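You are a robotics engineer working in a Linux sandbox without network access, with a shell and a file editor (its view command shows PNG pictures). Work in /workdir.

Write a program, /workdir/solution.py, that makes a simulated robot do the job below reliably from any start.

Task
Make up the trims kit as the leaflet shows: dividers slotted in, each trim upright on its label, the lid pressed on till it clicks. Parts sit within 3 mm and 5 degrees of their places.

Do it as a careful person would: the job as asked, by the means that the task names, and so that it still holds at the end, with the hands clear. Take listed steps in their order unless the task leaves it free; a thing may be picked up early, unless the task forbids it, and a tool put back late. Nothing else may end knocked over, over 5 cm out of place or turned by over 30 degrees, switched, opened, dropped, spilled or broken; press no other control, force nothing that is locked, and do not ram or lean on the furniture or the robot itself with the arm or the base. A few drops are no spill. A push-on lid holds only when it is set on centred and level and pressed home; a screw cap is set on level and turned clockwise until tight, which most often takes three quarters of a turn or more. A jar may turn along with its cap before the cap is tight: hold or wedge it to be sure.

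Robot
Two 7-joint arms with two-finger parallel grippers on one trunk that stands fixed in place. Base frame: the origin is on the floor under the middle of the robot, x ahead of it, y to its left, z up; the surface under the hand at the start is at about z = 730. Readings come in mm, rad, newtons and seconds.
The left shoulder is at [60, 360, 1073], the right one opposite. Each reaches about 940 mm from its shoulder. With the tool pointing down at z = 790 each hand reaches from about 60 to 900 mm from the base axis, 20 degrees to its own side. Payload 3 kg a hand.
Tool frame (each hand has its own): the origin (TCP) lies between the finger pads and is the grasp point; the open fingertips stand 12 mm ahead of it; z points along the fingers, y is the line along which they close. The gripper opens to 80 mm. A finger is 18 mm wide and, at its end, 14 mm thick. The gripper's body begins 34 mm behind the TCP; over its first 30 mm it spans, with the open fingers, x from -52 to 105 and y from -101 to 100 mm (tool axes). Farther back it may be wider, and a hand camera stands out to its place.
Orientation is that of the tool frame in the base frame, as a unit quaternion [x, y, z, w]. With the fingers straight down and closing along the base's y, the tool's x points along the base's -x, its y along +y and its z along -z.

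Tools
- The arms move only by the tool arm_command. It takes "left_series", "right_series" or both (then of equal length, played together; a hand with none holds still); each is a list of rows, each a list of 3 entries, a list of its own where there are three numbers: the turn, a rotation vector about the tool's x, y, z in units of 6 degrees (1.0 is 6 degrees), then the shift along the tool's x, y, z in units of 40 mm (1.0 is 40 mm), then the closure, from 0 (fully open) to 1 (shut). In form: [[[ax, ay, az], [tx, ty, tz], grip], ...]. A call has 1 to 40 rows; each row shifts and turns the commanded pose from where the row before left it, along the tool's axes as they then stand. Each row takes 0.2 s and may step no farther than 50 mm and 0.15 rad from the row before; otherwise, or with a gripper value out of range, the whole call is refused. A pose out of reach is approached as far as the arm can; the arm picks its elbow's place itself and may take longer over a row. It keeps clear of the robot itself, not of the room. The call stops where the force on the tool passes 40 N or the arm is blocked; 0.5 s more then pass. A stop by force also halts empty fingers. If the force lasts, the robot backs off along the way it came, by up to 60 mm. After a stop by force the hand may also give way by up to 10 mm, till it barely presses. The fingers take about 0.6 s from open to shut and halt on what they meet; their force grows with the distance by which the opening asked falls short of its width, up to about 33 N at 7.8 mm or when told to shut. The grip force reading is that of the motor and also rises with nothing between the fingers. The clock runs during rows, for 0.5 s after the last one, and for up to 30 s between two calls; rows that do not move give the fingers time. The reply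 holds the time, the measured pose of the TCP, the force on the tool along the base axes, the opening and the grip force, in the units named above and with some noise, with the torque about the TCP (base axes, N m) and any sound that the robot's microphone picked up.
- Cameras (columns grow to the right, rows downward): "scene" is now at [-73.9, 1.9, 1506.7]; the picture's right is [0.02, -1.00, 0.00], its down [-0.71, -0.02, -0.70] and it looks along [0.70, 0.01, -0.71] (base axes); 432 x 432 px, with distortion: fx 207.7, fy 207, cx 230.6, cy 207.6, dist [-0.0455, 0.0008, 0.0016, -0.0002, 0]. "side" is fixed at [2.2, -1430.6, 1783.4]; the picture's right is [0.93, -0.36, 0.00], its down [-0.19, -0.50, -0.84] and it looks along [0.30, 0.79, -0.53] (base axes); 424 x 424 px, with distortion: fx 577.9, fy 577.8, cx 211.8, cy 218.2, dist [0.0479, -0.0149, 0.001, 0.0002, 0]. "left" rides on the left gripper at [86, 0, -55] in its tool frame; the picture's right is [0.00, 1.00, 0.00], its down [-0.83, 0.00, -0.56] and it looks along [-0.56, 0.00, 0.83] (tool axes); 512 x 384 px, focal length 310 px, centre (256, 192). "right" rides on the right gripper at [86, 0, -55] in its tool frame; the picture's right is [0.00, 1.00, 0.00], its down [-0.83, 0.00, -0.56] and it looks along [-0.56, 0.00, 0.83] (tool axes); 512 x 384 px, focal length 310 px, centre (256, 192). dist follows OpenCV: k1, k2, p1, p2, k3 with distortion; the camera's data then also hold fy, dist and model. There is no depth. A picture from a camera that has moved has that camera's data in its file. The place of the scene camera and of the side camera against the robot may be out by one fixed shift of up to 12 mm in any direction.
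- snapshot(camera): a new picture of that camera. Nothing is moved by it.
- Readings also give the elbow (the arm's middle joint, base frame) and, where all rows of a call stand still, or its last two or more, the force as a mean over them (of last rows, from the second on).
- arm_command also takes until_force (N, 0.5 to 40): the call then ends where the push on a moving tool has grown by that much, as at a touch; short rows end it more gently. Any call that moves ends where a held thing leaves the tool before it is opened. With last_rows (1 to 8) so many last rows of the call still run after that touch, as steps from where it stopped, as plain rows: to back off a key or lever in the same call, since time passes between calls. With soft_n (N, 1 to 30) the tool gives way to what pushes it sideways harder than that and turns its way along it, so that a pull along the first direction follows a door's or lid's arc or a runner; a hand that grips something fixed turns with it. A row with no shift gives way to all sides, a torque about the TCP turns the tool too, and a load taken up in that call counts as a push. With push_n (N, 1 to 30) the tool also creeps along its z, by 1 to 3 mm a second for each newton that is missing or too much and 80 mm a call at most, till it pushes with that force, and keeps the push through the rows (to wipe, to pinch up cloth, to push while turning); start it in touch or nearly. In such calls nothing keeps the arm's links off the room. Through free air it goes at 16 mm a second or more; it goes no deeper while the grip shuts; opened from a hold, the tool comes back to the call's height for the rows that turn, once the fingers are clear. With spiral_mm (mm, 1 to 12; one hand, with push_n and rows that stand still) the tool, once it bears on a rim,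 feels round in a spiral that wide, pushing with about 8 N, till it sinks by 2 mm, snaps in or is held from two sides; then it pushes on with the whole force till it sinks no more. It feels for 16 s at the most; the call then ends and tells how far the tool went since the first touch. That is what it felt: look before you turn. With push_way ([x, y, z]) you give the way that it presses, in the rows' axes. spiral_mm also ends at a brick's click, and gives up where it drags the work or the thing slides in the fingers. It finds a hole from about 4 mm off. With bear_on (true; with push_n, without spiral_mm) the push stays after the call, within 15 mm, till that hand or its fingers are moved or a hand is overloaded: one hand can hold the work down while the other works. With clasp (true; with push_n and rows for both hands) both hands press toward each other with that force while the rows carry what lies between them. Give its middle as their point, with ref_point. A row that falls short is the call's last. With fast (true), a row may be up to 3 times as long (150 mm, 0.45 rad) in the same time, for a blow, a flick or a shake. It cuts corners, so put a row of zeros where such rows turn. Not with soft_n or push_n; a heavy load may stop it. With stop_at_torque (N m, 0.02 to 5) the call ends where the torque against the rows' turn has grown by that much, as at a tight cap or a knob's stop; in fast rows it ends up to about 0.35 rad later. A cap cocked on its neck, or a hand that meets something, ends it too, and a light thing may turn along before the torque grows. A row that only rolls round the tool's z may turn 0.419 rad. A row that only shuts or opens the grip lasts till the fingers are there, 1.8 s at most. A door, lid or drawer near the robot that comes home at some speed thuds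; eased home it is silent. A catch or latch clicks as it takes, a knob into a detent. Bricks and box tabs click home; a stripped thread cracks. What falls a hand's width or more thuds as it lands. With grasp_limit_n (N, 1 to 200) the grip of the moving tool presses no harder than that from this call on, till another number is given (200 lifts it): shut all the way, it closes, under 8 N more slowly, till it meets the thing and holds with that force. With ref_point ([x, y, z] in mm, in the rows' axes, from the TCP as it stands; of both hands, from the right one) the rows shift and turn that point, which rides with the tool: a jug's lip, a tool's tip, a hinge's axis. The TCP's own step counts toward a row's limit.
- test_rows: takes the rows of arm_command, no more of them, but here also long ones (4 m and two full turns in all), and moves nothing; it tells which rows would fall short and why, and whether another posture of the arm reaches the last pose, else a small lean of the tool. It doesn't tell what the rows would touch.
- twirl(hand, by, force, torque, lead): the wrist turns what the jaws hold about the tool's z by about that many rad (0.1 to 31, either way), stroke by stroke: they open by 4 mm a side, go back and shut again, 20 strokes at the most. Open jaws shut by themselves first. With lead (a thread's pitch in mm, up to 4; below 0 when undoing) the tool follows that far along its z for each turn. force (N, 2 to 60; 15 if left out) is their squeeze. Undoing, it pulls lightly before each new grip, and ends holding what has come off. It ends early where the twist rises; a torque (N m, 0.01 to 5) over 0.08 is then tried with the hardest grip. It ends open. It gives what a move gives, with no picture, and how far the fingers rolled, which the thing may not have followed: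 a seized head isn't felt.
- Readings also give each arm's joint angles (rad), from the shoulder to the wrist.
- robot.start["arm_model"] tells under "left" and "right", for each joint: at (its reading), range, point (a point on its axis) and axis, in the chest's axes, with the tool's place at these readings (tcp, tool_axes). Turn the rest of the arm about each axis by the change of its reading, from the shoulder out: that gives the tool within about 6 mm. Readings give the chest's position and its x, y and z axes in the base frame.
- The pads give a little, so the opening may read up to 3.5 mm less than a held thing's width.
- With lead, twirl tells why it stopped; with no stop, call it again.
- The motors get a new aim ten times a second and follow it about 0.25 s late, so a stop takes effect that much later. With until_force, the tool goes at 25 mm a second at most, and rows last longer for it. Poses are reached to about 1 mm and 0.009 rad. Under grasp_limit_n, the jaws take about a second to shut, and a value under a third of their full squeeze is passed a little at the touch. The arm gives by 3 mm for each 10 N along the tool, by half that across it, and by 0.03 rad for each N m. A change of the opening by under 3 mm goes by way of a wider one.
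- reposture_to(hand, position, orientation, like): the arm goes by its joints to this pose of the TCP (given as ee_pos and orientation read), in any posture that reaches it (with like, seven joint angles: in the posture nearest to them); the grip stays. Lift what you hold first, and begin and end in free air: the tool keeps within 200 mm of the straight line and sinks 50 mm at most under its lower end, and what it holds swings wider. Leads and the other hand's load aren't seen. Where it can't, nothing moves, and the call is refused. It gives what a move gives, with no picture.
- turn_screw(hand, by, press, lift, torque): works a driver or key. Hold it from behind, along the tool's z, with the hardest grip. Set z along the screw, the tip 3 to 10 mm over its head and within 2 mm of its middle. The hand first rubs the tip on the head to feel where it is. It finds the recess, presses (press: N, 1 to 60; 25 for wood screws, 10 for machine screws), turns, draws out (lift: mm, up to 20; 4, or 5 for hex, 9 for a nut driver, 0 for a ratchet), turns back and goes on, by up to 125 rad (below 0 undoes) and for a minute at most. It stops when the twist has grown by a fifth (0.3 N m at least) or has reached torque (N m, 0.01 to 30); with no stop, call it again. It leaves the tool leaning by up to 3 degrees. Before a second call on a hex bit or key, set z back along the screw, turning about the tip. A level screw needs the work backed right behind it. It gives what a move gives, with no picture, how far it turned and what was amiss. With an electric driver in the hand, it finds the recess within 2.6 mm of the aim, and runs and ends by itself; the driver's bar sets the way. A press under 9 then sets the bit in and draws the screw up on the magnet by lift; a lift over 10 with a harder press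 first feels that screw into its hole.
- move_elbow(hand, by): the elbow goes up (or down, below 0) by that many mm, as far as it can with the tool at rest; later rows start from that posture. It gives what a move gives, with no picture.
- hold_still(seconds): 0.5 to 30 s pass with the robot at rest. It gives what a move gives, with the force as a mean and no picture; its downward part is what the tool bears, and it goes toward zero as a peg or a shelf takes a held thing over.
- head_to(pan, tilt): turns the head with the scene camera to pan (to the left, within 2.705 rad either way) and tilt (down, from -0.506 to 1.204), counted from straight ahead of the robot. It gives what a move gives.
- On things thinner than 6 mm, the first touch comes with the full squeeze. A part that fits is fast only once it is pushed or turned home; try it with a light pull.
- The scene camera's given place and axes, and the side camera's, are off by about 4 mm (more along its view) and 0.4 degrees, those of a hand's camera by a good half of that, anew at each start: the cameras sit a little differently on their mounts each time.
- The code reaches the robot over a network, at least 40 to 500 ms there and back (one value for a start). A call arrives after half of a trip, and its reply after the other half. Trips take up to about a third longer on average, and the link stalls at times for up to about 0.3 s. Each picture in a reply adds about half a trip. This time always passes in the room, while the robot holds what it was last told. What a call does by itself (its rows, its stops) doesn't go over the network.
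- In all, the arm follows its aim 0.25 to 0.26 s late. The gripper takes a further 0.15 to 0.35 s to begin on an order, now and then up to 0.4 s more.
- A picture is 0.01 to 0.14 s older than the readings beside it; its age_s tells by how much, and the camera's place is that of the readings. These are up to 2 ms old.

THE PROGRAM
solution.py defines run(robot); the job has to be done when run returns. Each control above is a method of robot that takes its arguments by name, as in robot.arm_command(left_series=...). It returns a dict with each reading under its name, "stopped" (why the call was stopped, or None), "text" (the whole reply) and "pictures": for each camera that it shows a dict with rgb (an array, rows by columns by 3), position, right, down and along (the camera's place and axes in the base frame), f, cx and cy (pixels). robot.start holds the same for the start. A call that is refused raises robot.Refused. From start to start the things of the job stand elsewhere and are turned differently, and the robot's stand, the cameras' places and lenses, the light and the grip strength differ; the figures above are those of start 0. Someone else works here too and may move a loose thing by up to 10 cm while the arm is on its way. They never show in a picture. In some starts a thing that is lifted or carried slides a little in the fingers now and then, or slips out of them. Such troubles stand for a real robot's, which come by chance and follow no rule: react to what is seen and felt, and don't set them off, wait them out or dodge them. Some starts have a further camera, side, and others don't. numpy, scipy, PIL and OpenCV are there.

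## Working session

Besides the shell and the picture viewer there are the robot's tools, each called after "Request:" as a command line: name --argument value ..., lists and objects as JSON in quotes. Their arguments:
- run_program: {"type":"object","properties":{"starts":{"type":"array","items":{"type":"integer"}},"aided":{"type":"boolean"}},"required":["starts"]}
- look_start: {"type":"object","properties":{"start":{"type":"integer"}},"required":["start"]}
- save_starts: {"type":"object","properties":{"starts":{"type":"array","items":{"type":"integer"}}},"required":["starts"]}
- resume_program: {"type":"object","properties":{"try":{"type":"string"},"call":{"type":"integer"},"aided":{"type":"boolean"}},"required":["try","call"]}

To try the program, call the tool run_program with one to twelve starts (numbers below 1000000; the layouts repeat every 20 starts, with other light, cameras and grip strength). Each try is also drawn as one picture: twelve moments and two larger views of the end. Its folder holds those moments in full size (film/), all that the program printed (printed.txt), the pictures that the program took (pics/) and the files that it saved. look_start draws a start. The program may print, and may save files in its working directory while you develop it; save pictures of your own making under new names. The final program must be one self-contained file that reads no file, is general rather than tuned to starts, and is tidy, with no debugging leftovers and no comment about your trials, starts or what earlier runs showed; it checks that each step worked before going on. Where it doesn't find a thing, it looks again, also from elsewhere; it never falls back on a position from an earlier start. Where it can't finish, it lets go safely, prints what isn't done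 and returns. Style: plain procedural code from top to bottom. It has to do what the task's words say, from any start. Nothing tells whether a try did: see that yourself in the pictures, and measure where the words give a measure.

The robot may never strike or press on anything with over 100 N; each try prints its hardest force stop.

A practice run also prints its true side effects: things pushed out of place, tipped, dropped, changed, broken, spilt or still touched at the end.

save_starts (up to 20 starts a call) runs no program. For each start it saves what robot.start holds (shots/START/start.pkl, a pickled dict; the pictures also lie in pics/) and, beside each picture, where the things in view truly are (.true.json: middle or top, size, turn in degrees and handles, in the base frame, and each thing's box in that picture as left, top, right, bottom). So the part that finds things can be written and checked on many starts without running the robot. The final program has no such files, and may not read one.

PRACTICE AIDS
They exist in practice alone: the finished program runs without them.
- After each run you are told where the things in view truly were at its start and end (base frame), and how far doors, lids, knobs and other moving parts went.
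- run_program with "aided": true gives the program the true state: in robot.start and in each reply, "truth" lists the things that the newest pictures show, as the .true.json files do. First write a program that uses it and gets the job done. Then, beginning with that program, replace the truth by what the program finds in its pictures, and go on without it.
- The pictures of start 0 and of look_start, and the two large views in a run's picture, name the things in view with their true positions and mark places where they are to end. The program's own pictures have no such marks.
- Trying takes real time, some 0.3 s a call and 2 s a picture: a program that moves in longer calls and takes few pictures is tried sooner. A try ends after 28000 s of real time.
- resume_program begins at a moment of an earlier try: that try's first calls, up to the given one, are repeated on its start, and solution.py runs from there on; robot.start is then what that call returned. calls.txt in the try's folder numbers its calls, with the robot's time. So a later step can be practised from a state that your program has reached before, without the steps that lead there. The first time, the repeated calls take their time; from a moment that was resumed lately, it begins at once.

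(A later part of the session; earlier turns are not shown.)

Request:
run_program --starts '[201,180,184,188]' --aided true

```text
start 201: the program ran to its end; ended at 733 s after 424 calls; force stops 0; side effects: none; picture: runs/051_start201/film.png
truly, at the start (base frame, mm): trims case middle [678.0, -40.0, 756.0], turned -90.0 degrees; long divider middle [608.0, -355.0, 758.0], turned -90.0 degrees; short divider middle [641.0, -295.0, 758.0], turned -90.0 degrees; short divider middle [671.0, -415.0, 758.0], turned -90.0 degrees; short divider middle [701.0, -295.0, 758.0], turned -90.0 degrees; small white spool middle [477.0, -11.0, 749.0], turned 143.0 degrees; small red spool middle [900.0, 219.0, 744.0], turned 96.0 degrees; small blue spool middle [455.0, 289.0, 749.0], turned -62.0 degrees; needle tube middle [813.0, -42.0, 749.0], turned 152.0 degrees; elastic roll middle [729.0, 438.0, 745.0], turned -57.0 degrees; size label roll middle [793.0, 96.0, 745.0], turned 112.0 degrees; orange button pot middle [690.0, 195.0, 756.0], turned 93.0 degrees; press stud tin middle [548.0, -106.0, 744.0], turned 76.0 degrees; trims case lid middle [801.0, -355.0, 752.0], turned -90.0 degrees; small pink spool middle [609.0, 284.0, 757.0], turned -87.0 degrees; purple button pot middle [681.0, 355.0, 756.0], turned -87.0 degrees
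truly, at the end (base frame, mm): trims case middle [641.0, -44.0, 756.0], turned -86.0 degrees; long divider middle [641.0, -44.0, 756.0], turned -86.0 degrees; short divider middle [646.0, -104.0, 756.0], turned 4.0 degrees; short divider middle [641.0, -44.0, 756.0], turned 4.0 degrees; short divider middle [637.0, 17.0, 756.0], turned 4.0 degrees; small white spool middle [477.0, -11.0, 749.0], turned 143.0 degrees; small red spool middle [900.0, 219.0, 744.0], turned 96.0 degrees; small blue spool middle [455.0, 289.0, 749.0], turned -62.0 degrees; needle tube middle [813.0, -42.0, 749.0], turned 152.0 degrees; elastic roll middle [729.0, 438.0, 745.0], turned -57.0 degrees; size label roll middle [793.0, 96.0, 745.0], turned 112.0 degrees; orange button pot middle [690.0, 195.0, 756.0], turned 93.0 degrees; press stud tin middle [548.0, -106.0, 744.0], turned 76.0 degrees; trims case lid middle [802.0, -355.0, 752.0], turned -90.0 degrees; small pink spool middle [609.0, 284.0, 757.0], turned -87.0 degrees; purple button pot middle [681.0, 355.0, 756.0], turned -87.0 degrees
the short divider caught on the case; trying again
the short divider caught on the case; trying again
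the short divider caught on the case; trying again
the short divider caught on the case; trying again
the short divider caught on the case; trying again
the short divider caught on the case; trying again
the short divider caught on the case; trying again
the short divider caught on the case; trying again
the short divider caught on the case; trying again
the short divider caught on the case; trying again
the short divider caught on the case; trying again
the short divider caught on the case; trying again
no hand can get at the short divider; trying again
there is no free way to slide the case; trying again
there is no free way to slide the case; trying again
there is no free way to slide the case; trying again
there is no free way to slide the case; trying again
there is no free way to slide the case; trying again
the short divider caught on the case; trying again
the fingers did not close on the short divider; trying again

start 180: the program ran to its end; ended at 752 s after 430 calls; force stops 0; side effects: none; picture: runs/051_start180/film.png
truly, at the start (base frame, mm): trims case middle [682.0, 23.0, 756.0], turned -103.0 degrees; long divider middle [558.0, -305.0, 758.0], turned -90.0 degrees; short divider middle [591.0, -245.0, 758.0], turned -90.0 degrees; short divider middle [621.0, -365.0, 758.0], turned -90.0 degrees; short divider middle [651.0, -245.0, 758.0], turned -90.0 degrees; small white spool middle [692.0, 528.0, 749.0], turned -12.0 degrees; small red spool middle [424.0, 357.0, 749.0], turned 51.0 degrees; small blue spool middle [527.0, 153.0, 749.0], turned -122.0 degrees; needle tube middle [796.0, 424.0, 757.0], turned -8.0 degrees; elastic roll middle [588.0, 302.0, 753.0], turned 144.0 degrees; size label roll middle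 [611.0, 240.0, 753.0], turned -127.0 degrees; orange button pot middle [457.0, 45.0, 748.0], turned -124.0 degrees; press stud tin middle [465.0, 183.0, 744.0], turned -36.0 degrees; trims case lid middle [751.0, -305.0, 752.0], turned -90.0 degrees; small pink spool middle [578.0, 359.0, 757.0], turned -90.0 degrees; purple button pot middle [653.0, 427.0, 756.0], turned -90.0 degrees
truly, at the end (base frame, mm): trims case middle [676.0, 21.0, 756.0], turned -103.0 degrees; long divider middle [676.0, 21.0, 756.0], turned -103.0 degrees; short divider middle [677.0, 21.0, 756.0], turned 167.0 degrees; short divider middle [690.0, 80.0, 756.0], turned -13.0 degrees; short divider middle [662.0, -38.0, 756.0], turned 167.0 degrees; small white spool middle [692.0, 528.0, 749.0], turned -12.0 degrees; small red spool middle [424.0, 357.0, 749.0], turned 51.0 degrees; small blue spool middle [527.0, 153.0, 749.0], turned -122.0 degrees; needle tube middle [796.0, 424.0, 757.0], turned -8.0 degrees; elastic roll middle [588.0, 302.0, 753.0], turned 144.0 degrees; size label roll middle [611.0, 240.0, 753.0], turned -127.0 degrees; orange button pot middle [457.0, 45.0, 748.0], turned -124.0 degrees; press stud tin middle [465.0, 183.0, 744.0], turned -36.0 degrees; trims case lid middle [751.0, -292.0, 752.0], turned -92.0 degrees; small pink spool middle [578.0, 359.0, 757.0], turned -90.0 degrees; purple button pot middle [653.0, 427.0, 756.0], turned -90.0 degrees
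the short divider caught on the case; trying again
the short divider caught on the case; trying again
the short divider caught on the case; trying again
the short divider caught on the case; trying again
the short divider caught on the case; trying again
the short divider caught on the case; trying again
the short divider caught on the case; trying again
the short divider caught on the case; trying again
the short divider caught on the case; trying again
the short divider caught on the case; trying again
the short divider caught on the case; trying again
the short divider caught on the case; trying again
the short divider caught on the case; trying again
the short divider caught on the case; trying again
the short divider caught on the case; trying again
the short divider caught on the case; trying again
the short divider caught on the case; trying again
the short divider caught on the case; trying again
no hand can get at the short divider; trying again
the short divider slipped out of the fingers; trying again

start 184: the program ran to its end; ended at 922 s after 485 calls; force stops 0; side effects: none; picture: runs/051_start184/film.png
truly, at the start (base frame, mm): trims case middle [481.0, -253.0, 756.0], turned 4.0 degrees; long divider middle [558.0, -505.0, 758.0], turned -90.0 degrees; short divider middle [591.0, -445.0, 758.0], turned -90.0 degrees; short divider middle [621.0, -565.0, 758.0], turned -90.0 degrees; short divider middle [651.0, -445.0, 758.0], turned -90.0 degrees; small white spool middle [746.0, 14.0, 757.0], turned -90.0 degrees; small red spool middle [788.0, 18.0, 757.0], turned -179.0 degrees; small blue spool middle [725.0, 188.0, 757.0], turned -105.0 degrees; needle tube middle [653.0, 46.0, 757.0], turned -11.0 degrees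; elastic roll middle [493.0, -108.0, 745.0], turned 132.0 degrees; size label roll middle [464.0, 33.0, 745.0], turned -121.0 degrees; orange button pot middle [481.0, 165.0, 748.0], turned 110.0 degrees; press stud tin middle [507.0, 300.0, 744.0], turned 132.0 degrees; trims case lid middle [751.0, -505.0, 752.0], turned -90.0 degrees; small pink spool middle [578.0, 159.0, 757.0], turned -90.0 degrees; trims kit parts board middle [683.0, 125.0, 734.0], turned -90.0 degrees
truly, at the end (base frame, mm): trims case middle [479.0, -217.0, 756.0], turned 8.0 degrees; long divider middle [479.0, -217.0, 756.0], turned -172.0 degrees; short divider middle [419.0, -226.0, 756.0], turned -82.0 degrees; short divider middle [479.0, -217.0, 756.0], turned -82.0 degrees; short divider middle [540.0, -208.0, 756.0], turned -82.0 degrees; small white spool middle [746.0, 14.0, 757.0], turned -90.0 degrees; small red spool middle [788.0, 18.0, 757.0], turned -179.0 degrees; small blue spool middle [725.0, 188.0, 757.0], turned -105.0 degrees; needle tube middle [653.0, 46.0, 757.0], turned -11.0 degrees; elastic roll middle [493.0, -108.0, 745.0], turned 132.0 degrees; size label roll middle [464.0, 33.0, 745.0], turned -121.0 degrees; orange button pot middle [481.0, 165.0, 748.0], turned 110.0 degrees; press stud tin middle [507.0, 300.0, 744.0], turned 132.0 degrees; trims case lid middle [669.0, -413.0, 752.0], turned -83.0 degrees; trims kit parts board middle [601.0, -417.0, 740.0], turned -83.0 degrees; purple button pot middle [653.0, 227.0, 756.0], turned -90.0 degrees
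the short divider caught on the case; trying again
the short divider caught on the case; trying again
the short divider caught on the case; trying again
the short divider caught on the case; trying again
the short divider caught on the case; trying again
the short divider caught on the case; trying again
the short divider caught on the case; trying again
the short divider caught on the case; trying again
the short divider caught on the case; trying again
the short divider caught on the case; trying again
the short divider caught on the case; trying again
the short divider caught on the case; trying again
the short divider caught on the case; trying again
the short divider caught on the case; trying again
the short divider caught on the case; trying again
the short divider caught on the case; trying again
the short divider caught on the case; trying again
no hand can get at the short divider; trying again
no hand can get at the short divider; trying again
the short divider caught on the case; trying again
the short divider caught on the case; trying again
the short divider caught on the case; trying again
the short divider caught on the case; trying again

start 188: the program ran to its end; ended at 787 s after 415 calls; force stops 0; side effects: none; picture: runs/051_start188/film.png
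truly, at the start (base frame, mm): trims case middle [638.0, -134.0, 756.0], turned -94.0 degrees; long divider middle [558.0, -455.0, 758.0], turned -90.0 degrees; short divider middle [591.0, -395.0, 758.0], turned -90.0 degrees; short divider middle [621.0, -515.0, 758.0], turned -90.0 degrees; short divider middle [651.0, -395.0, 758.0], turned -90.0 degrees; small white spool middle [450.0, -36.0, 749.0], turned -66.0 degrees; small red spool middle [548.0, 128.0, 757.0], turned 157.0 degrees; small blue spool middle [749.0, 116.0, 757.0], turned -76.0 degrees; needle tube middle [737.0, 355.0, 749.0], turned -150.0 degrees; elastic roll middle [428.0, 327.0, 745.0], turned 52.0 degrees; size label roll middle [785.0, -196.0, 745.0], turned -34.0 degrees; orange button pot middle [771.0, 178.0, 756.0], turned 65.0 degrees; press stud tin middle [479.0, -127.0, 744.0], turned -55.0 degrees; trims case lid middle [751.0, -455.0, 752.0], turned -90.0 degrees; small pink spool middle [562.0, 206.0, 757.0], turned -90.0 degrees; trims kit parts board middle [667.0, 171.0, 734.0], turned -90.0 degrees
truly, at the end (base frame, mm): trims case middle [754.0, -199.0, 756.0], turned -74.0 degrees; long divider middle [754.0, -200.0, 756.0], turned -74.0 degrees; short divider middle [770.0, -258.0, 756.0], turned -163.0 degrees; short divider middle [753.0, -200.0, 756.0], turned -164.0 degrees; short divider middle [736.0, -141.0, 756.0], turned 16.0 degrees; small white spool middle [450.0, -36.0, 749.0], turned -66.0 degrees; small red spool middle [548.0, 128.0, 757.0], turned 157.0 degrees; small blue spool middle [749.0, 116.0, 757.0], turned -76.0 degrees; needle tube middle [737.0, 355.0, 749.0], turned -150.0 degrees; elastic roll middle [428.0, 327.0, 745.0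], turned 52.0 degrees; size label roll middle [839.0, -156.0, 745.0], turned -63.0 degrees; orange button pot middle [771.0, 178.0, 756.0], turned 65.0 degrees; press stud tin middle [479.0, -127.0, 744.0], turned -55.0 degrees; trims case lid middle [747.0, -474.0, 752.0], turned -89.0 degrees; trims kit parts board middle [679.0, -476.0, 740.0], turned -89.0 degrees; purple button pot middle [637.0, 273.0, 756.0], turned -90.0 degrees
the short divider caught on the case; trying again
the short divider caught on the case; trying again
the short divider caught on the case; trying again
the short divider caught on the case; trying again
the short divider caught on the case; trying again
the short divider caught on the case; trying again
the short divider caught on the case; trying again
the short divider caught on the case; trying again
the short divider caught on the case; trying again
the short divider caught on the case; trying again
the short divider caught on the case; trying again
the case could not be pinned down; trying again
the case could not be pinned down; trying again
the case could not be pinned down; trying again
no hand can get at the short divider; trying again
```

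```bash
cd /workdir; for r in 184 188; do echo == $r; grep -E "EMUL|inhand|stop |let go|held|PRINT|RETRIEVE|HAND_OVER|PUT_BACK|DRAG|SLIDE|see lid|see board" runs/051_start$r/log.txt | grep -v "caught" | sed -e 's/tilt 0 yaw.*//' | cut -c1-90 | sed -n '6,130p' | awk '{printf "%s | ", $0} NR%2==0{print ""}' | tr -s ' '; done
```

```text
== 184
 123 stop right [479.5, -253.7, 771.3] [0.2, -1.2, -0.1] gap 2.4 | 126 let go [ 479.5 -253.7 771.3] gap 2.4 -> 12.0 [0.2, -1.2, -0.1] | 
 136 EMULATED HANG pitch 18 centre -11.5 32.6 droop 36 | 150 held short divider 2.0 [-11.2 0. 32.2] pitch 17.7 | 
 159 inhand 22 TRUE [ 2. 0.5 17.8] tilt 18 | 166 stop right [419.5, -279.1, 816.6] [-1.6, 0.2, -0.4] gap 2.0 | 
 168 stop right [419.6, -277.9, 816.2] [-0.7, 0.1, 0.6] gap 2.0 | 175 inhand 24 TRUE [-2.3 -0.1 16.5] tilt 16 | 
 177 stop right [419.2, -273.2, 835.1] [-0.1, -0.2, 0.7] gap 2.0 | 178 stop right [418.7, -273.6, 834.7] [0.5, 0.3, -0.1] gap 2.0 | 
 184 inhand 26 TRUE [-8.4 0. 15.8] tilt 14 | 186 stop right [416.2, -261.6, 835.2] [-0.2, 0.1, -0.2] gap 2.0 | 
 188 stop right [416.2, -261.6, 834.7] [-0.8, 0.6, -0.5] gap 2.0 | 194 inhand 28 TRUE [-17.6 0.5 12. ] tilt 1 | 
 196 stop right [414.4, -251.5, 819.5] [0.4, 0.2, 1.1] gap 1.7 | 202 stop right [413.1, -259.6, 819.0] [0.3, 0.3, 0.1] gap 1.7 | 
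 203 stop right [413.5, -259.9, 818.5] [0.1, 0.1, -1.0] gap 1.7 | 209 inhand 30 TRUE [-13.9 -0.1 11.1] tilt 2 | 
 216 stop right [415.2, -261.2, 816.9] [1.2, 0.8, -0.2] gap 1.7 | 217 stop right [413.5, -260.1, 814.9] [0.1, 0.4, 0.2] gap 1.7 | 
 223 inhand 32 TRUE [-10.5 -0.2 10.4] tilt 6 | 230 stop right [414.4, -263.7, 814.4] [0.3, -0.3, 0.3] gap 1.7 | 
 232 stop right [413.9, -264.2, 813.8] [0.5, -0.1, -0.3] gap 1.7 | 235 PUT_BACK cpu 30 wall 443 | 
 242 stop right [590.9, -458.1, 802.9] [-1.1, 0.2, 0.6] gap 1.7 | 244 let go [ 590.9 -458.1 802.9] gap 1.7 -> 17.0 [-1.1, 0.2, 0.6] | 
 251 EMULATED HANG pitch 18 centre -19.9 34.7 droop 38 | 264 held short divider 2.1 [-19.9 -0. 35. ] pitch 17.8 | 
 274 inhand 35 TRUE [-6. 0.4 20. ] tilt 18 | 276 stop right [475.3, -260.1, 817.6] [0.4, 0.6, -0.7] gap 2.1 | 
 282 stop right [476.1, -267.1, 817.2] [-1.1, 0.4, 0.1] gap 2.1 | 283 stop right [476.3, -266.8, 817.0] [0.7, -0.1, 0.5] gap 2.1 | 
 292 inhand 37 TRUE [-2.7 -0.6 19.7] tilt 16 | 294 stop right [475.7, -261.8, 822.1] [-0.2, -0.5, 0.2] gap 2.1 | 
 299 stop right [476.3, -267.8, 814.8] [0.0, -0.5, -0.7] gap 2.1 | 301 stop right [476.9, -267.4, 814.5] [-0.6, 0.7, 0.7] gap 2.1 | 
 309 inhand 39 TRUE [-0.3 -0.1 18.1] tilt 14 | 311 stop right [475.0, -264.4, 833.4] [-0.8, 0.4, -0.1] gap 2.1 | 
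 312 stop right [475.1, -264.7, 833.1] [-0.4, 0.4, 0.9] gap 2.1 | 320 inhand 41 TRUE [-8.4 -0.2 12.9] tilt 4 | 
 324 inhand 42 TRUE [-9.8 0.3 11.6] tilt 2 | 326 stop right [475.7, -252.3, 817.0] [0.5, 0.5, 0.0] gap 2.1 | 
 333 stop right [475.4, -260.2, 816.3] [0.8, 0.4, -0.4] gap 2.1 | 334 stop right [475.2, -260.1, 816.5] [0.0, -0.4, -0.9] gap 2.1 | 
 342 inhand 44 TRUE [-6.3 -0.2 10.7] tilt 0 | 349 stop right [476.1, -262.9, 815.4] [0.0, -0.3, -0.2] gap 2.1 | 
 350 stop right [476.2, -263.1, 815.4] [-0.6, -0.1, 0.3] gap 2.1 | 357 inhand 46 TRUE [-2. 0.2 10.8] tilt 0 | 
 366 stop right [475.5, -261.1, 781.6] [0.1, -0.4, 1.3] gap 2.1 | 369 let go [ 475.5 -261.1 781.6] gap 2.1 -> 12.0 [0.1, -0.4, 1.3] | 
 384 stop right [474.3, -192.9, 788.5] [-0.8, -0.8, 1.6] gap 0.0 | 395 stop right [476.8, -276.9, 788.3] [0.2, 0.2, 1.6] gap 0.0 | 
 438 see lid [48, 49] True [ 750.9 -504.7 752. ] | 438 see board [48, 49] True [683.4 125. 734. ] | 
 438 see board [48, 49] True [ 683.7 -505.3 734. ] | 454 EMULATED HANG pitch 18 centre -17.4 34.3 droop 38 | 
 469 held short divider 2.1 [-17.4 -0. 34.4] pitch 18.2 | 479 inhand 62 TRUE [-3.7 0.6 20. ] tilt 18 | 
 480 stop right [536.0, -244.5, 834.3] [-1.9, 0.1, -0.6] gap 2.1 | 482 stop right [536.5, -244.2, 829.0] [-0.3, 0.5, -0.9] gap 2.1 | 
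 491 inhand 64 TRUE [-14.5 0.2 14. ] tilt 5 | 496 inhand 65 TRUE [-15.1 0.2 12.7] tilt 3 | 
 506 inhand 67 TRUE [-15.4 0.1 11.5] tilt 1 | 513 stop right [541.3, -229.3, 816.3] [-0.9, 0.8, -0.2] gap 1.5 | 
 514 stop right [541.9, -228.3, 816.8] [0.1, -0.7, 0.7] gap 1.5 | 523 inhand 69 TRUE [-12.6 -0.5 10.5] tilt 1 | 
 529 stop right [541.9, -231.4, 815.9] [-0.1, 0.2, -0.6] gap 1.5 | 531 stop right [542.1, -231.3, 815.3] [-1.0, 0.7, -0.3] gap 1.5 | 
 538 inhand 71 TRUE [-9.2 0.3 10.2] tilt 3 | 545 stop right [542.0, -234.7, 813.3] [0.0, -1.4, 0.9] gap 1.5 | 
 546 stop right [541.5, -234.3, 813.7] [-0.4, 0.0, -0.1] gap 1.5 | 553 inhand 73 TRUE [-5.9 -0.5 9.9] tilt 6 | 
 560 stop right [543.2, -237.0, 812.7] [-0.9, -0.4, 0.0] gap 1.5 | 562 stop right [542.2, -236.7, 811.8] [-0.1, 1.3, 0.3] gap 1.5 | 
 569 inhand 75 TRUE [-2.8 0.2 7.8] tilt 10 | 576 stop right [543.5, -240.0, 810.5] [-1.5, 1.1, 0.3] gap 1.5 | 
 578 stop right [543.3, -239.9, 810.2] [-0.1, 0.1, 0.1] gap 1.5 | 582 PUT_BACK cpu 42 wall 1073 | 
 587 stop right [651.9, -457.7, 802.3] [1.1, 0.4, 0.7] gap 1.5 | 589 let go [ 651.9 -457.7 802.3] gap 1.5 -> 11.0 [1.1, 0.4, 0.7] | 
 625 see lid [77, 78] True [ 751.1 -504.4 752. ] | 625 see board [77, 78] True [683.7 124.9 734. ] | 
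 625 see board [77, 78] True [ 684.2 -504.5 734. ] | 633 PRINT no hand can get at the short divider; trying again | 
 633 RETRIEVE short divider cpu 48 wall 1151 | 669 held short divider 2.3 [13.3 -0. 14.1] pitch 0.2 | 
 675 inhand 93 TRUE [ 0.4 -0.2 0.6] tilt 1 | 684 stop right [421.2, -241.0, 770.9] [0.2, 0.4, 0.2] gap 2.2 | 
 687 let go [ 421.2 -241. 770.9] gap 2.2 -> 12.0 [0.2, 0.4, 0.2] | 754 see lid [101, 102] True [ 670.4 -394.5 779. ] tilt 12 yaw -88.9 ['e0.63 t0.82 s1. | 
 754 see board [101, 102] True [683.2 124.9 734. ] | 754 see board [101, 102] True [860.1 124. 734. ] | 
 767 PRINT no hand can get at the short divider; trying again | 767 RETRIEVE short divider cpu 63 wall 1349 | 
 841 held short divider 2.0 [13.6 -0. 15.7] pitch -0.3 | 846 inhand 120 TRUE [ 0.3 -0.3 -0.2] tilt 0 | 
 848 stop right [538.9, -199.4, 839.9] [0.1, 0.3, 0.1] gap 2.0 | 849 stop right [538.4, -199.4, 839.6] [-0.2, -0.2, 0.3] gap 2.0 | 
 857 inhand 122 TRUE [-5. 0.8 -1.2] tilt 0 | 859 stop right [537.8, -194.5, 840.2] [0.8, 0.6, 0.4] gap 2.0 | 
 860 stop right [537.8, -194.8, 840.6] [0.2, -0.9, 1.4] gap 2.0 | 868 inhand 124 TRUE [-10.4 -0.4 -1.1] tilt 0 | 
 875 stop right [537.4, -192.5, 814.9] [-0.4, 0.8, 1.6] gap 2.0 | 877 stop right [537.3, -192.6, 815.3] [0.0, -0.6, 1.2] gap 2.0 | 
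 884 inhand 126 TRUE [-6.5 -0.3 -0.3] tilt 0 | 891 stop right [537.5, -195.0, 812.9] [-0.1, -0.5, -0.6] gap 2.0 | 
 893 stop right [537.7, -195.0, 812.9] [-0.4, -0.6, -0.3] gap 2.0 | 900 inhand 128 TRUE [-2.1 -0.1 -0.3] tilt 0 | 
 910 stop right [537.8, -195.4, 771.3] [0.5, 0.0, 0.7] gap 2.0 | 912 let go [ 537.8 -195.4 771.3] gap 2.0 -> 12.0 [0.5, 0.0, 0.7] | 
== 188
 125 stop right [637.7, -135.9, 771.1] [0.9, 0.0, 0.7] gap 2.6 | 128 let go [ 637.7 -135.9 771.1] gap 2.6 -> 12.0 [0.9, 0.0, 0.7] | 
 137 EMULATED HANG pitch 24 centre -18.1 34.6 droop 43 | 150 held short divider 2.1 [-18.2 -0. 34.5] pitch 24.1 | 
 160 inhand 22 TRUE [-4.8 0.7 19.7] tilt 24 | 162 stop right [651.1, -74.6, 824.1] [0.3, -0.2, -0.3] gap 2.1 | 
 165 stop right [651.4, -74.7, 823.6] [0.1, 0.6, 1.3] gap 2.1 | 174 inhand 24 TRUE [ 0.3 0.8 19.2] tilt 24 | 
 175 stop right [655.5, -74.7, 823.6] [0.2, 0.2, 1.9] gap 2.1 | 178 stop right [655.4, -73.2, 823.6] [0.1, -0.3, 0.0] gap 2.1 | 
 187 inhand 26 TRUE [ 5. 0.2 19.1] tilt 24 | 194 stop right [658.6, -75.9, 819.5] [0.9, -0.1, 1.1] gap 2.1 | 
 196 stop right [659.1, -75.0, 816.8] [0.5, -0.3, 0.6] gap 2.1 | 203 inhand 28 TRUE [ 0.7 -0.3 19. ] tilt 24 | 
 210 stop right [650.7, -73.8, 822.4] [0.4, 0.4, -0.3] gap 2.1 | 212 stop right [650.7, -73.9, 821.8] [-0.3, -0.1, 0.3] gap 2.1 | 
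 220 inhand 30 TRUE [ 0.6 0.2 19.9] tilt 24 | 222 stop right [655.6, -74.9, 823.4] [-0.4, 0.3, 0.4] gap 2.1 | 
 228 stop right [649.7, -73.8, 820.8] [-1.2, -0.1, 0.7] gap 2.1 | 230 stop right [651.4, -74.8, 816.9] [2.2, -0.1, 0.0] gap 2.1 | 
 238 inhand 32 TRUE [ 2.7 -0. 19.8] tilt 24 | 244 stop right [648.2, -73.3, 820.6] [-1.2, -1.0, 1.4] gap 2.1 | 
 246 stop right [649.5, -74.2, 818.3] [-0.2, 0.6, -0.7] gap 2.1 | 250 PUT_BACK cpu 30 wall 460 | 
 257 stop right [590.8, -408.9, 814.0] [0.3, 0.6, 0.3] gap 2.1 | 259 let go [ 590.8 -408.9 814. ] gap 2.1 -> 17.0 [0.3, 0.6, 0.3] | 
 266 EMULATED HANG pitch 13 centre -19.6 32.2 droop 31 | 279 held short divider 2.0 [-20.3 -0. 32.6] pitch 13.1 | 
 289 inhand 35 TRUE [-10. -0.2 13. ] tilt 3 | 301 inhand 37 TRUE [-10.9 0.2 12.5] tilt 1 | 
 308 stop right [605.0, -132.6, 818.3] [0.6, 0.0, 0.4] gap 1.6 | 310 stop right [605.6, -133.0, 817.7] [-0.4, 0.8, 1.4] gap 1.6 | 
 317 inhand 39 TRUE [-7.7 -0.2 11.3] tilt 1 | 324 stop right [599.6, -131.7, 815.3] [0.2, 0.1, 0.6] gap 1.6 | 
 325 stop right [599.5, -131.7, 816.1] [1.2, -0.3, -0.2] gap 1.6 | 332 inhand 41 TRUE [-3.2 -0.8 11.2] tilt 2 | 
 339 stop right [596.7, -131.4, 812.9] [-0.6, -0.2, 0.4] gap 1.6 | 343 stop right [602.4, -132.1, 782.4] [0.3, 0.1, -0.2] gap 1.6 | 
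 346 let go [ 602.4 -132.1 782.4] gap 1.6 -> 12.0 [0.3, 0.1, -0.2] | 359 stop right [668.5, -132.0, 788.2] [-0.2, -0.2, 1.3] gap 0.0 | 
 370 stop right [584.2, -132.3, 788.2] [-0.5, -0.6, 1.3] gap 0.0 | 409 see lid [43, 44] True [ 750.6 -455.1 752. ] | 
 409 see board [43, 44] True [667.5 171.4 734. ] | 409 see board [43, 44] True [ 683.5 -455. 734. ] | 
 419 SLIDE_CASE short divider cpu 38 wall 739 | 506 EMULATED HANG pitch 33 centre -13.4 36.6 droop 53 | 
 521 held short divider 2.1 [-13.9 0. 36.9] pitch 33.2 | 532 inhand 76 TRUE [-0.1 -0.1 21.7] tilt 33 | 
 534 stop right [612.3, -234.1, 833.7] [0.0, -0.8, -0.3] gap 2.1 | 535 stop right [611.9, -233.9, 832.2] [0.2, -0.9, -0.1] gap 2.1 | 
 543 inhand 78 TRUE [-6. -0.2 21.8] tilt 33 | 545 stop right [623.4, -235.8, 836.8] [0.2, 0.2, 0.2] gap 2.1 | 
 546 stop right [623.2, -236.0, 835.9] [0.3, 0.2, 0.5] gap 2.1 | 552 inhand 80 TRUE [-11. 0.2 21.9] tilt 33 | 
 555 stop right [643.3, -237.8, 838.2] [0.6, 0.2, 0.1] gap 2.1 | 556 stop right [643.1, -237.8, 837.8] [0.3, -0.8, 0.3] gap 2.1 | 
 562 inhand 82 TRUE [-15.6 0.4 22. ] tilt 33 | 564 inhand 83 TRUE [-15.3 0.4 22.2] tilt 33 | 
 567 inhand 84 TRUE [-15.6 0.1 22.1] tilt 33 | 569 inhand 85 TRUE [-15.5 0. 22.8] tilt 33 | 
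 572 inhand 86 TRUE [-15.8 -0.4 22.8] tilt 33 | 572 PRINT the case could not be pinned down; trying again | 
 574 inhand 87 TRUE [-15.7 -0.1 22.1] tilt 33 | 577 inhand 88 TRUE [-15.7 -0.1 22.3] tilt 33 | 
 579 inhand 89 TRUE [-16.1 0.1 21.9] tilt 33 | 581 inhand 90 TRUE [-15.5 0.4 22.8] tilt 34 | 
 584 inhand 91 TRUE [-13.5 0.2 23. ] tilt 36 | 588 PRINT the case could not be pinned down; trying again | 
 591 inhand 93 TRUE [-13.4 0.8 23.7] tilt 36 | 595 inhand 94 TRUE [-18.6 0.6 20.5] tilt 27 | 
 597 inhand 95 TRUE [-17.5 0.7 20.4] tilt 29 | 600 inhand 96 TRUE [-18.5 0.1 20.8] tilt 29 | 
 602 inhand 97 TRUE [-18.5 0.1 20.7] tilt 29 | 606 PRINT the case could not be pinned down; trying again | 
 606 PUT_BACK cpu 49 wall 1100 | 610 stop right [651.9, -410.0, 818.5] [0.2, 1.2, -0.5] gap 2.1 | 
 612 let go [ 651.9 -410. 818.5] gap 2.1 -> 17.0 [0.2, 1.2, -0.5] | 648 see lid [99, 100] True [ 746.9 -474.1 752. ] | 
 648 see board [99, 100] True [667.2 171.2 734. ] | 648 see board [99, 100] True [ 679.5 -476.5 734. ] | 
 678 PRINT no hand can get at the short divider; trying again | 678 RETRIEVE short divider cpu 63 wall 1200 | 
 714 held short divider 2.1 [-13.4 0. 21.1] pitch -0.3 | 721 inhand 117 TRUE [-0.5 -0.3 -0.4] tilt 0 | 
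 723 stop right [725.1, -144.9, 826.7] [0.5, 0.1, 0.0] gap 2.1 | 731 stop right [724.3, -144.6, 777.5] [0.7, 0.9, 0.4] gap 2.1 | 
 734 let go [ 724.3 -144.6 777.5] gap 2.1 -> 12.0 [0.7, 0.9, 0.4] | 759 held short divider 2.5 [-13.6 0. 15.4] pitch 0.2 | 
 765 inhand 120 TRUE [ 0.1 0.2 -0. ] tilt 0 | 774 stop right [758.2, -261.2, 771.4] [0.6, -0.5, 0.9] gap 2.5 | 
 778 let go [ 758.2 -261.2 771.4] gap 2.5 -> 12.0 [0.6, -0.5, 0.9] | 
```

```bash
cd /workdir; awk '$1>=582 && $1<=842' runs/051_start184/log.txt | grep -v -E "see (needle|blue|red|white|stud|orange|size|elastic|pink|purple|leaflet|press|small|label)" | cut -c1-210; echo; awk '$1>=606 && $1<=715' runs/051_start188/log.txt | grep -E "divider|plan|dropped|REPLY|stop|JOINTS" | cut -c1-210
```

```text
  582   see case [76] True [ 479.7 -220.   756. ] tilt 0 yaw 7.6 ['e0.71 t0.43 s0.59'] ERR [-0.3 -0.   0. ] tilt 0 yaw 8.0
  582  PRINT the short divider caught on the case; trying again
  582  PUT_BACK cpu 42 wall 1073
  587   stop right [651.9, -457.7, 802.3] [1.1, 0.4, 0.7] gap 1.5
  589   let go [ 651.9 -457.7  802.3] gap 1.5 -> 11.0 [1.1, 0.4, 0.7]
  593  SLOT_DIVIDER short divider cpu 42 wall 1091
  593   plan 4 None
  625   see case [77, 78] True [ 480.1 -219.5  756. ] tilt 0 yaw 7.5 ['e0.72 t0.56 s2.14'] ERR [-0.9 33.5  0. ] tilt 0 yaw 4.0
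  625   see lid [77, 78] True [ 751.1 -504.4  752. ] tilt 0 yaw 90.4 ['e0.62 t0.86 s1.38', 'e0.61 t0.86 s1.38'] ERR [0.1 0.6 0. ] tilt 0 yaw -90.0
  625   see board [77, 78] True [683.7 124.9 734. ] tilt 0 yaw -0.0 ['e0.95 t0.85 s3.20'] ERR [ 0.7 -0.1  0. ] tilt 0 yaw -90.0
  625   see board [77, 78] True [ 684.2 -504.5  734. ] tilt 0 yaw 0.0 ['e0.85 t0.76 s1.91'] ERR [ 1.2  0.5 -6. ] tilt 0 yaw -90.0
  625   see short divider [77, 78] True [ 651.3 -423.3  758. ] tilt 0 yaw -90.1 ['e0.42 t0.60 s2.16', 'e0.30 t0.79 s1.46 x'] ERR [ 0.3 21.7  0. ] tilt 0 yaw -90.0
  625   see short divider [77, 78] False [ 651.8 -429.2  787.2] tilt 0 yaw 90.2 ['e0.30 t0.79 s1.46 x', 'e0.24 t0.28 s2.05 x'] ERR [ 0.8 15.8 29.2] tilt 0 yaw -90.0
  625   FIND_AGAIN  short divider cpu 48 wall 1143
  633    see short divider [89] True [ 591.2 -439.5  758. ] tilt 0 yaw -89.9 ['e0.58 t0.74 s0.77', 'e0.53 t0.72 s0.77'] ERR [ 0.2 -0.5  0. ] tilt 0 yaw -90.0
  633   plan 4 None
  633  PRINT no hand can get at the short divider; trying again
  633  SLOT_DIVIDER short divider cpu 48 wall 1151
  633   RETRIEVE short divider cpu 48 wall 1151
  650    see case [90, 91] True [ 479.1 -219.   756. ] tilt 0 yaw 7.8 ['e0.59 t0.36 s0.92'] ERR [-1.9 34.   0. ] tilt 0 yaw 4.0
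  650    dropped [90, 91, 92] 120 (array([ 590.6, -439.5,  758.7]), 'e0.75 t0.51 s2.13 tilt 0', 'ERR [-0.4  5.5  0.7] tilt 0 yaw -90.0')
  650    dropped_in (array([ 590.6, -439.5,  758.7]), 'e0.75 t0.51 s2.13 tilt 0', 'ERR [-0.4  5.5  0.7] tilt 0 yaw -90.0')
  650    plan 784 ('right', array([ 590.5, -453. ,  773.6]), 'lean 10 gap 19 cost 31', 'direct', '', '')
  669    held short divider  2.3 [13.3 -0.  14.1] pitch 0.2
  675   inhand 93 TRUE [ 0.4 -0.2  0.6] tilt 1
  675   see case [93] True [ 479.5 -219.3  756. ] tilt 0 yaw 7.5 ['e0.75 t0.48 s0.52'] ERR [-0.5  0.7  0. ] tilt 0 yaw 8.0
  684   stop right [421.2, -241.0, 770.9] [0.2, 0.4, 0.2] gap 2.2
  687   let go [ 421.2 -241.   770.9] gap 2.2 -> 12.0 [0.2, 0.4, 0.2]
  691  SLOT_DIVIDER short divider cpu 51 wall 1234
  691   plan 4 ('right', array([ 651.8, -415.7,  802.2]), 'lean 0 gap 17 cost 1', 'direct', '', '')
  696   see short divider [94] True [ 534.4 -357.5  758. ] tilt 0 yaw -79.6 ['e0.43 t0.63 s0.33', 'e0.27 t0.34 s0.55 x'] ERR [-33.6 -22.5 -41. ] tilt 12 yaw -90.0
  696   plan 4 ('right', array([ 531.9, -344.3,  773. ]), 'lean 0 gap 17 cost 1', 'direct', '', '')
  699   see short divider [95] True [ 612.5 -350.2  758. ] tilt 0 yaw 77.0 ['e0.48 t0.63 s0.32', 'e0.20 t0.61 s0.35 x'] ERR [ 44.5 -15.2 -41. ] tilt 12 yaw -90.0
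  699   plan 4 ('right', array([ 609.5, -363.4,  773. ]), 'lean 0 gap 17 cost 1', 'direct', '', '')
  707   see short divider [96] True [ 555.8 -319.2  758. ] tilt 0 yaw -86.7 ['e0.39 t0.54 s0.61', 'e0.44 t0.25 s0.29'] ERR [-12.2  15.8 -41. ] tilt 12 yaw -90.0
  707   plan 4 ('right', array([ 556.6, -332.7,  773. ]), 'lean 0 gap 17 cost 1', 'direct', '', '')
  710   JOINTS right [-0.422, 0.33, 0.438, 2.398, -0.321, 0.456, -1.347] short [ 1.2 -0.2  5.2]
  710   see short divider [97] True [ 571.9 -353.9  758. ] tilt 0 yaw -90.8 ['e0.55 t0.43 s0.32', 'e0.25 t0.54 s0.31 x'] ERR [  3.9 -18.9 -41. ] tilt 12 yaw -90.0
  710   plan 4 ('right', array([ 571.7, -367.4,  773. ]), 'lean 0 gap 17 cost 1', 'direct', '', '')
  713   JOINTS right [-0.445, 0.384, 0.393, 2.342, -0.323, 0.469, -1.344] short [-0.8 -0.7 -6.3]
  713   see short divider [98] False [ 571.9 -353.9  758. ] tilt 0 yaw -90.8 ['e0.33 t0.36 s0.61 x', 'e0.30 t0.38 s0.60 x'] ERR [  2.9 -10.9 -40. ] tilt 11 yaw -89.0
  713   FIND_AGAIN  short divider cpu 53 wall 1265
  717    see short divider [99] True [ 777.5 -123.   758. ] tilt 0 yaw -89.8 ['e0.34 t0.72 s0.64 x', 'e0.66 t0.33 s0.29'] ERR [208.5 220.  -40. ] tilt 11 yaw -89.0
  717   plan 4 ('right', array([ 777.5, -136.5,  773. ]), 'lean 0 gap 17 cost 1', 'direct', '', '')
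  722   see short divider [100] True [ 821.7 -156.6  758. ] tilt 0 yaw -90.1 ['e0.44 t0.27 s0.44', 'e0.36 t0.25 s0.36 x'] ERR [252.7 186.4 -40. ] tilt 11 yaw -89.0
  722   plan 4 None
  754   see case [101, 102] True [ 479.6 -220.2  756. ] tilt 0 yaw 7.7 ['e0.56 t0.48 s2.14'] ERR [-1.4 32.8  0. ] tilt 0 yaw 4.0
  754   see lid [101, 102] True [ 670.4 -394.5  779. ] tilt 12 yaw -88.9 ['e0.63 t0.82 s1.62', 'e0.62 t0.81 s1.62'] ERR [-80.6 110.5  27. ] tilt 0 yaw -90.0
  754   see board [101, 102] True [683.2 124.9 734. ] tilt 0 yaw -0.1 ['e1.01 t0.84 s3.26'] ERR [ 0.2 -0.1  0. ] tilt 0 yaw -90.0
  754   see board [101, 102] True [860.1 124.  734. ] tilt 0 yaw -0.5 ['e0.38 t0.73 s3.71', 'e0.27 t0.66 s2.41 x'] ERR [177.1  -1.    0. ] tilt 0 yaw -90.0
  754   see short divider [101, 102] False [ 821.7 -156.6  758. ] tilt 0 yaw -90.1 ['e0.17 t0.50 s1.87 x', 'e0.14 t0.44 s1.64 x'] ERR [170.7 288.4   0. ] tilt 0 yaw -90.0
  754   FIND_AGAIN  short divider cpu 62 wall 1336
  767    see short divider [113] True [941.  123.4 758. ] tilt 0 yaw 51.1 ['e0.49 t0.45 s0.30', 'e0.25 t0.27 s0.63 x'] ERR [461.  343.4   2. ] tilt 0 yaw -82.0
  767   plan 4 None
  767  PRINT no hand can get at the short divider; trying again
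  767  SLOT_DIVIDER short divider cpu 63 wall 1349
  767   RETRIEVE short divider cpu 63 wall 1349
  789    JOINTS left [-0.497, 1.216, 1.018, 1.244, -1.127, 0.513, -2.18] short [ 1.2 -0.1  0.2]
  789    see case [114, 115] False [ 479.6 -220.2  756. ] tilt 0 yaw 7.7 ['e0.09 t0.18 s1.18 x', 'e0.09 t0.17 s1.13 x'] ERR [-1.4 32.8  0. ] tilt 0 yaw 4.0
  789    dropped [114, 115, 116] 120 (array([832.8, 141.3, 718.4]), 'e0.61 t0.60 s1.27 tilt 169', 'ERR [413.8 402.3 -78.6] tilt 18 yaw -86.0')
  789    dropped [114, 115, 116] 200 (array([832.7, 142. , 718.6]), 'e0.61 t0.59 s1.29 tilt 169', 'ERR [413.7 403.  -78.4] tilt 18 yaw -86.0')
  789    dropped_in None
  800    JOINTS left [-2.562, 0.565, 2.105, 2.665, -0.623, 0.894, 0.045] short [-1.3 -0.3 -2.8]
  800    REPOSTURE left [-0.457, -0.312, 0.04, 2.697, 0.023, 0.756, -0.435] None
  821    see case [117, 118] True [ 479.2 -220.   756. ] tilt 0 yaw 7.7 ['e0.67 t0.48 s2.50'] ERR [-1.8 33.   0. ] tilt 0 yaw 4.0
  821    dropped [117, 118, 119] 120 (array([ 422.6, -227.4,  756. ]), 'e0.60 t0.33 s1.87 tilt 0', 'ERR [  3.6  33.6 -41. ] tilt 18 yaw -86.0')
  821    dropped [117, 118, 119] 200 (array([ 568.9, -342.7,  797.2]), 'e0.85 t0.58 s1.50 tilt 11', 'ERR [-22.1 102.3  39.2] tilt 0 yaw -90.0')
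  821    dropped_in (array([ 568.9, -342.7,  797.2]), 'e0.85 t0.58 s1.50 tilt 11', 'ERR [-22.1 102.3  39.2] tilt 0 yaw -90.0')
  821    plan 784 ('right', array([ 569.2, -332.4,  814.5]), 'lean 11 gap 17 cost 23', 'direct', '', '')
  841    held short divider  2.0 [13.6 -0.  15.7] pitch -0.3

  606    JOINTS right [-0.033, 0.456, 0.182, 1.759, -0.096, 0.929, -0.815] short [ 1.6  0.4 -4.2]
  610   stop right [651.9, -410.0, 818.5] [0.2, 1.2, -0.5] gap 2.1
  616  SLOT_DIVIDER short divider cpu 49 wall 1112
  616   plan 4 None
  648   see short divider [99, 100] True [ 586.5 -411.6  758. ] tilt 0 yaw 91.7 ['e0.46 t0.57 s1.77', 'e0.46 t0.57 s1.77'] ERR [ -4.5 -16.6   0. ] tilt 0 yaw -90.0
  648   see short divider [99, 100] False [ 651.9 -411.5  803.6] tilt 0 yaw -89.8 ['e0.11 t0.66 s2.66 x', 'e0.27 t0.24 s1.41 x'] ERR [  0.9 -16.5  45.6] tilt 0 yaw -90.0
  648   FIND_AGAIN  short divider cpu 62 wall 1172
  664    see short divider [111] False [ 586.5 -411.6  758. ] tilt 0 yaw 91.7 ['e0.33 t0.81 s0.69 x', 'e0.28 t0.71 s0.77 x'] ERR [0.5 0.4 0. ] tilt 0 yaw -88.0
  670    see short divider [112] False [ 586.5 -411.6  758. ] tilt 0 yaw 91.7 ['e0.35 t0.70 s0.77 x', 'e0.19 t0.77 s0.77 x'] ERR [0.5 0.4 0. ] tilt 0 yaw -88.0
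  678    see short divider [113] True [ 586.2 -411.6  758. ] tilt 0 yaw -88.4 ['e0.50 t0.71 s0.76', 'e0.41 t0.75 s0.70'] ERR [0.2 0.4 0. ] tilt 0 yaw -88.0
  678   plan 4 None
  678  PRINT no hand can get at the short divider; trying again
  678  SLOT_DIVIDER short divider cpu 63 wall 1200
  678   RETRIEVE short divider cpu 63 wall 1200
  696    dropped [114, 115, 116] 120 (array([ 651.1, -399. ,  770.2]), 'e0.87 t0.53 s2.08 tilt 0', 'ERR [ 0.1 -4.  12.2] tilt 0 yaw -90.0')
  696    dropped_in (array([ 651.1, -399. ,  770.2]), 'e0.87 t0.53 s2.08 tilt 0', 'ERR [ 0.1 -4.  12.2] tilt 0 yaw -90.0')
  696    plan 784 ('right', array([ 651. , -385.4,  792.2]), 'lean 0 gap 17 cost 34', 'direct', '', '')
  714    held short divider  2.1 [-13.4   0.   21.1] pitch -0.3
```

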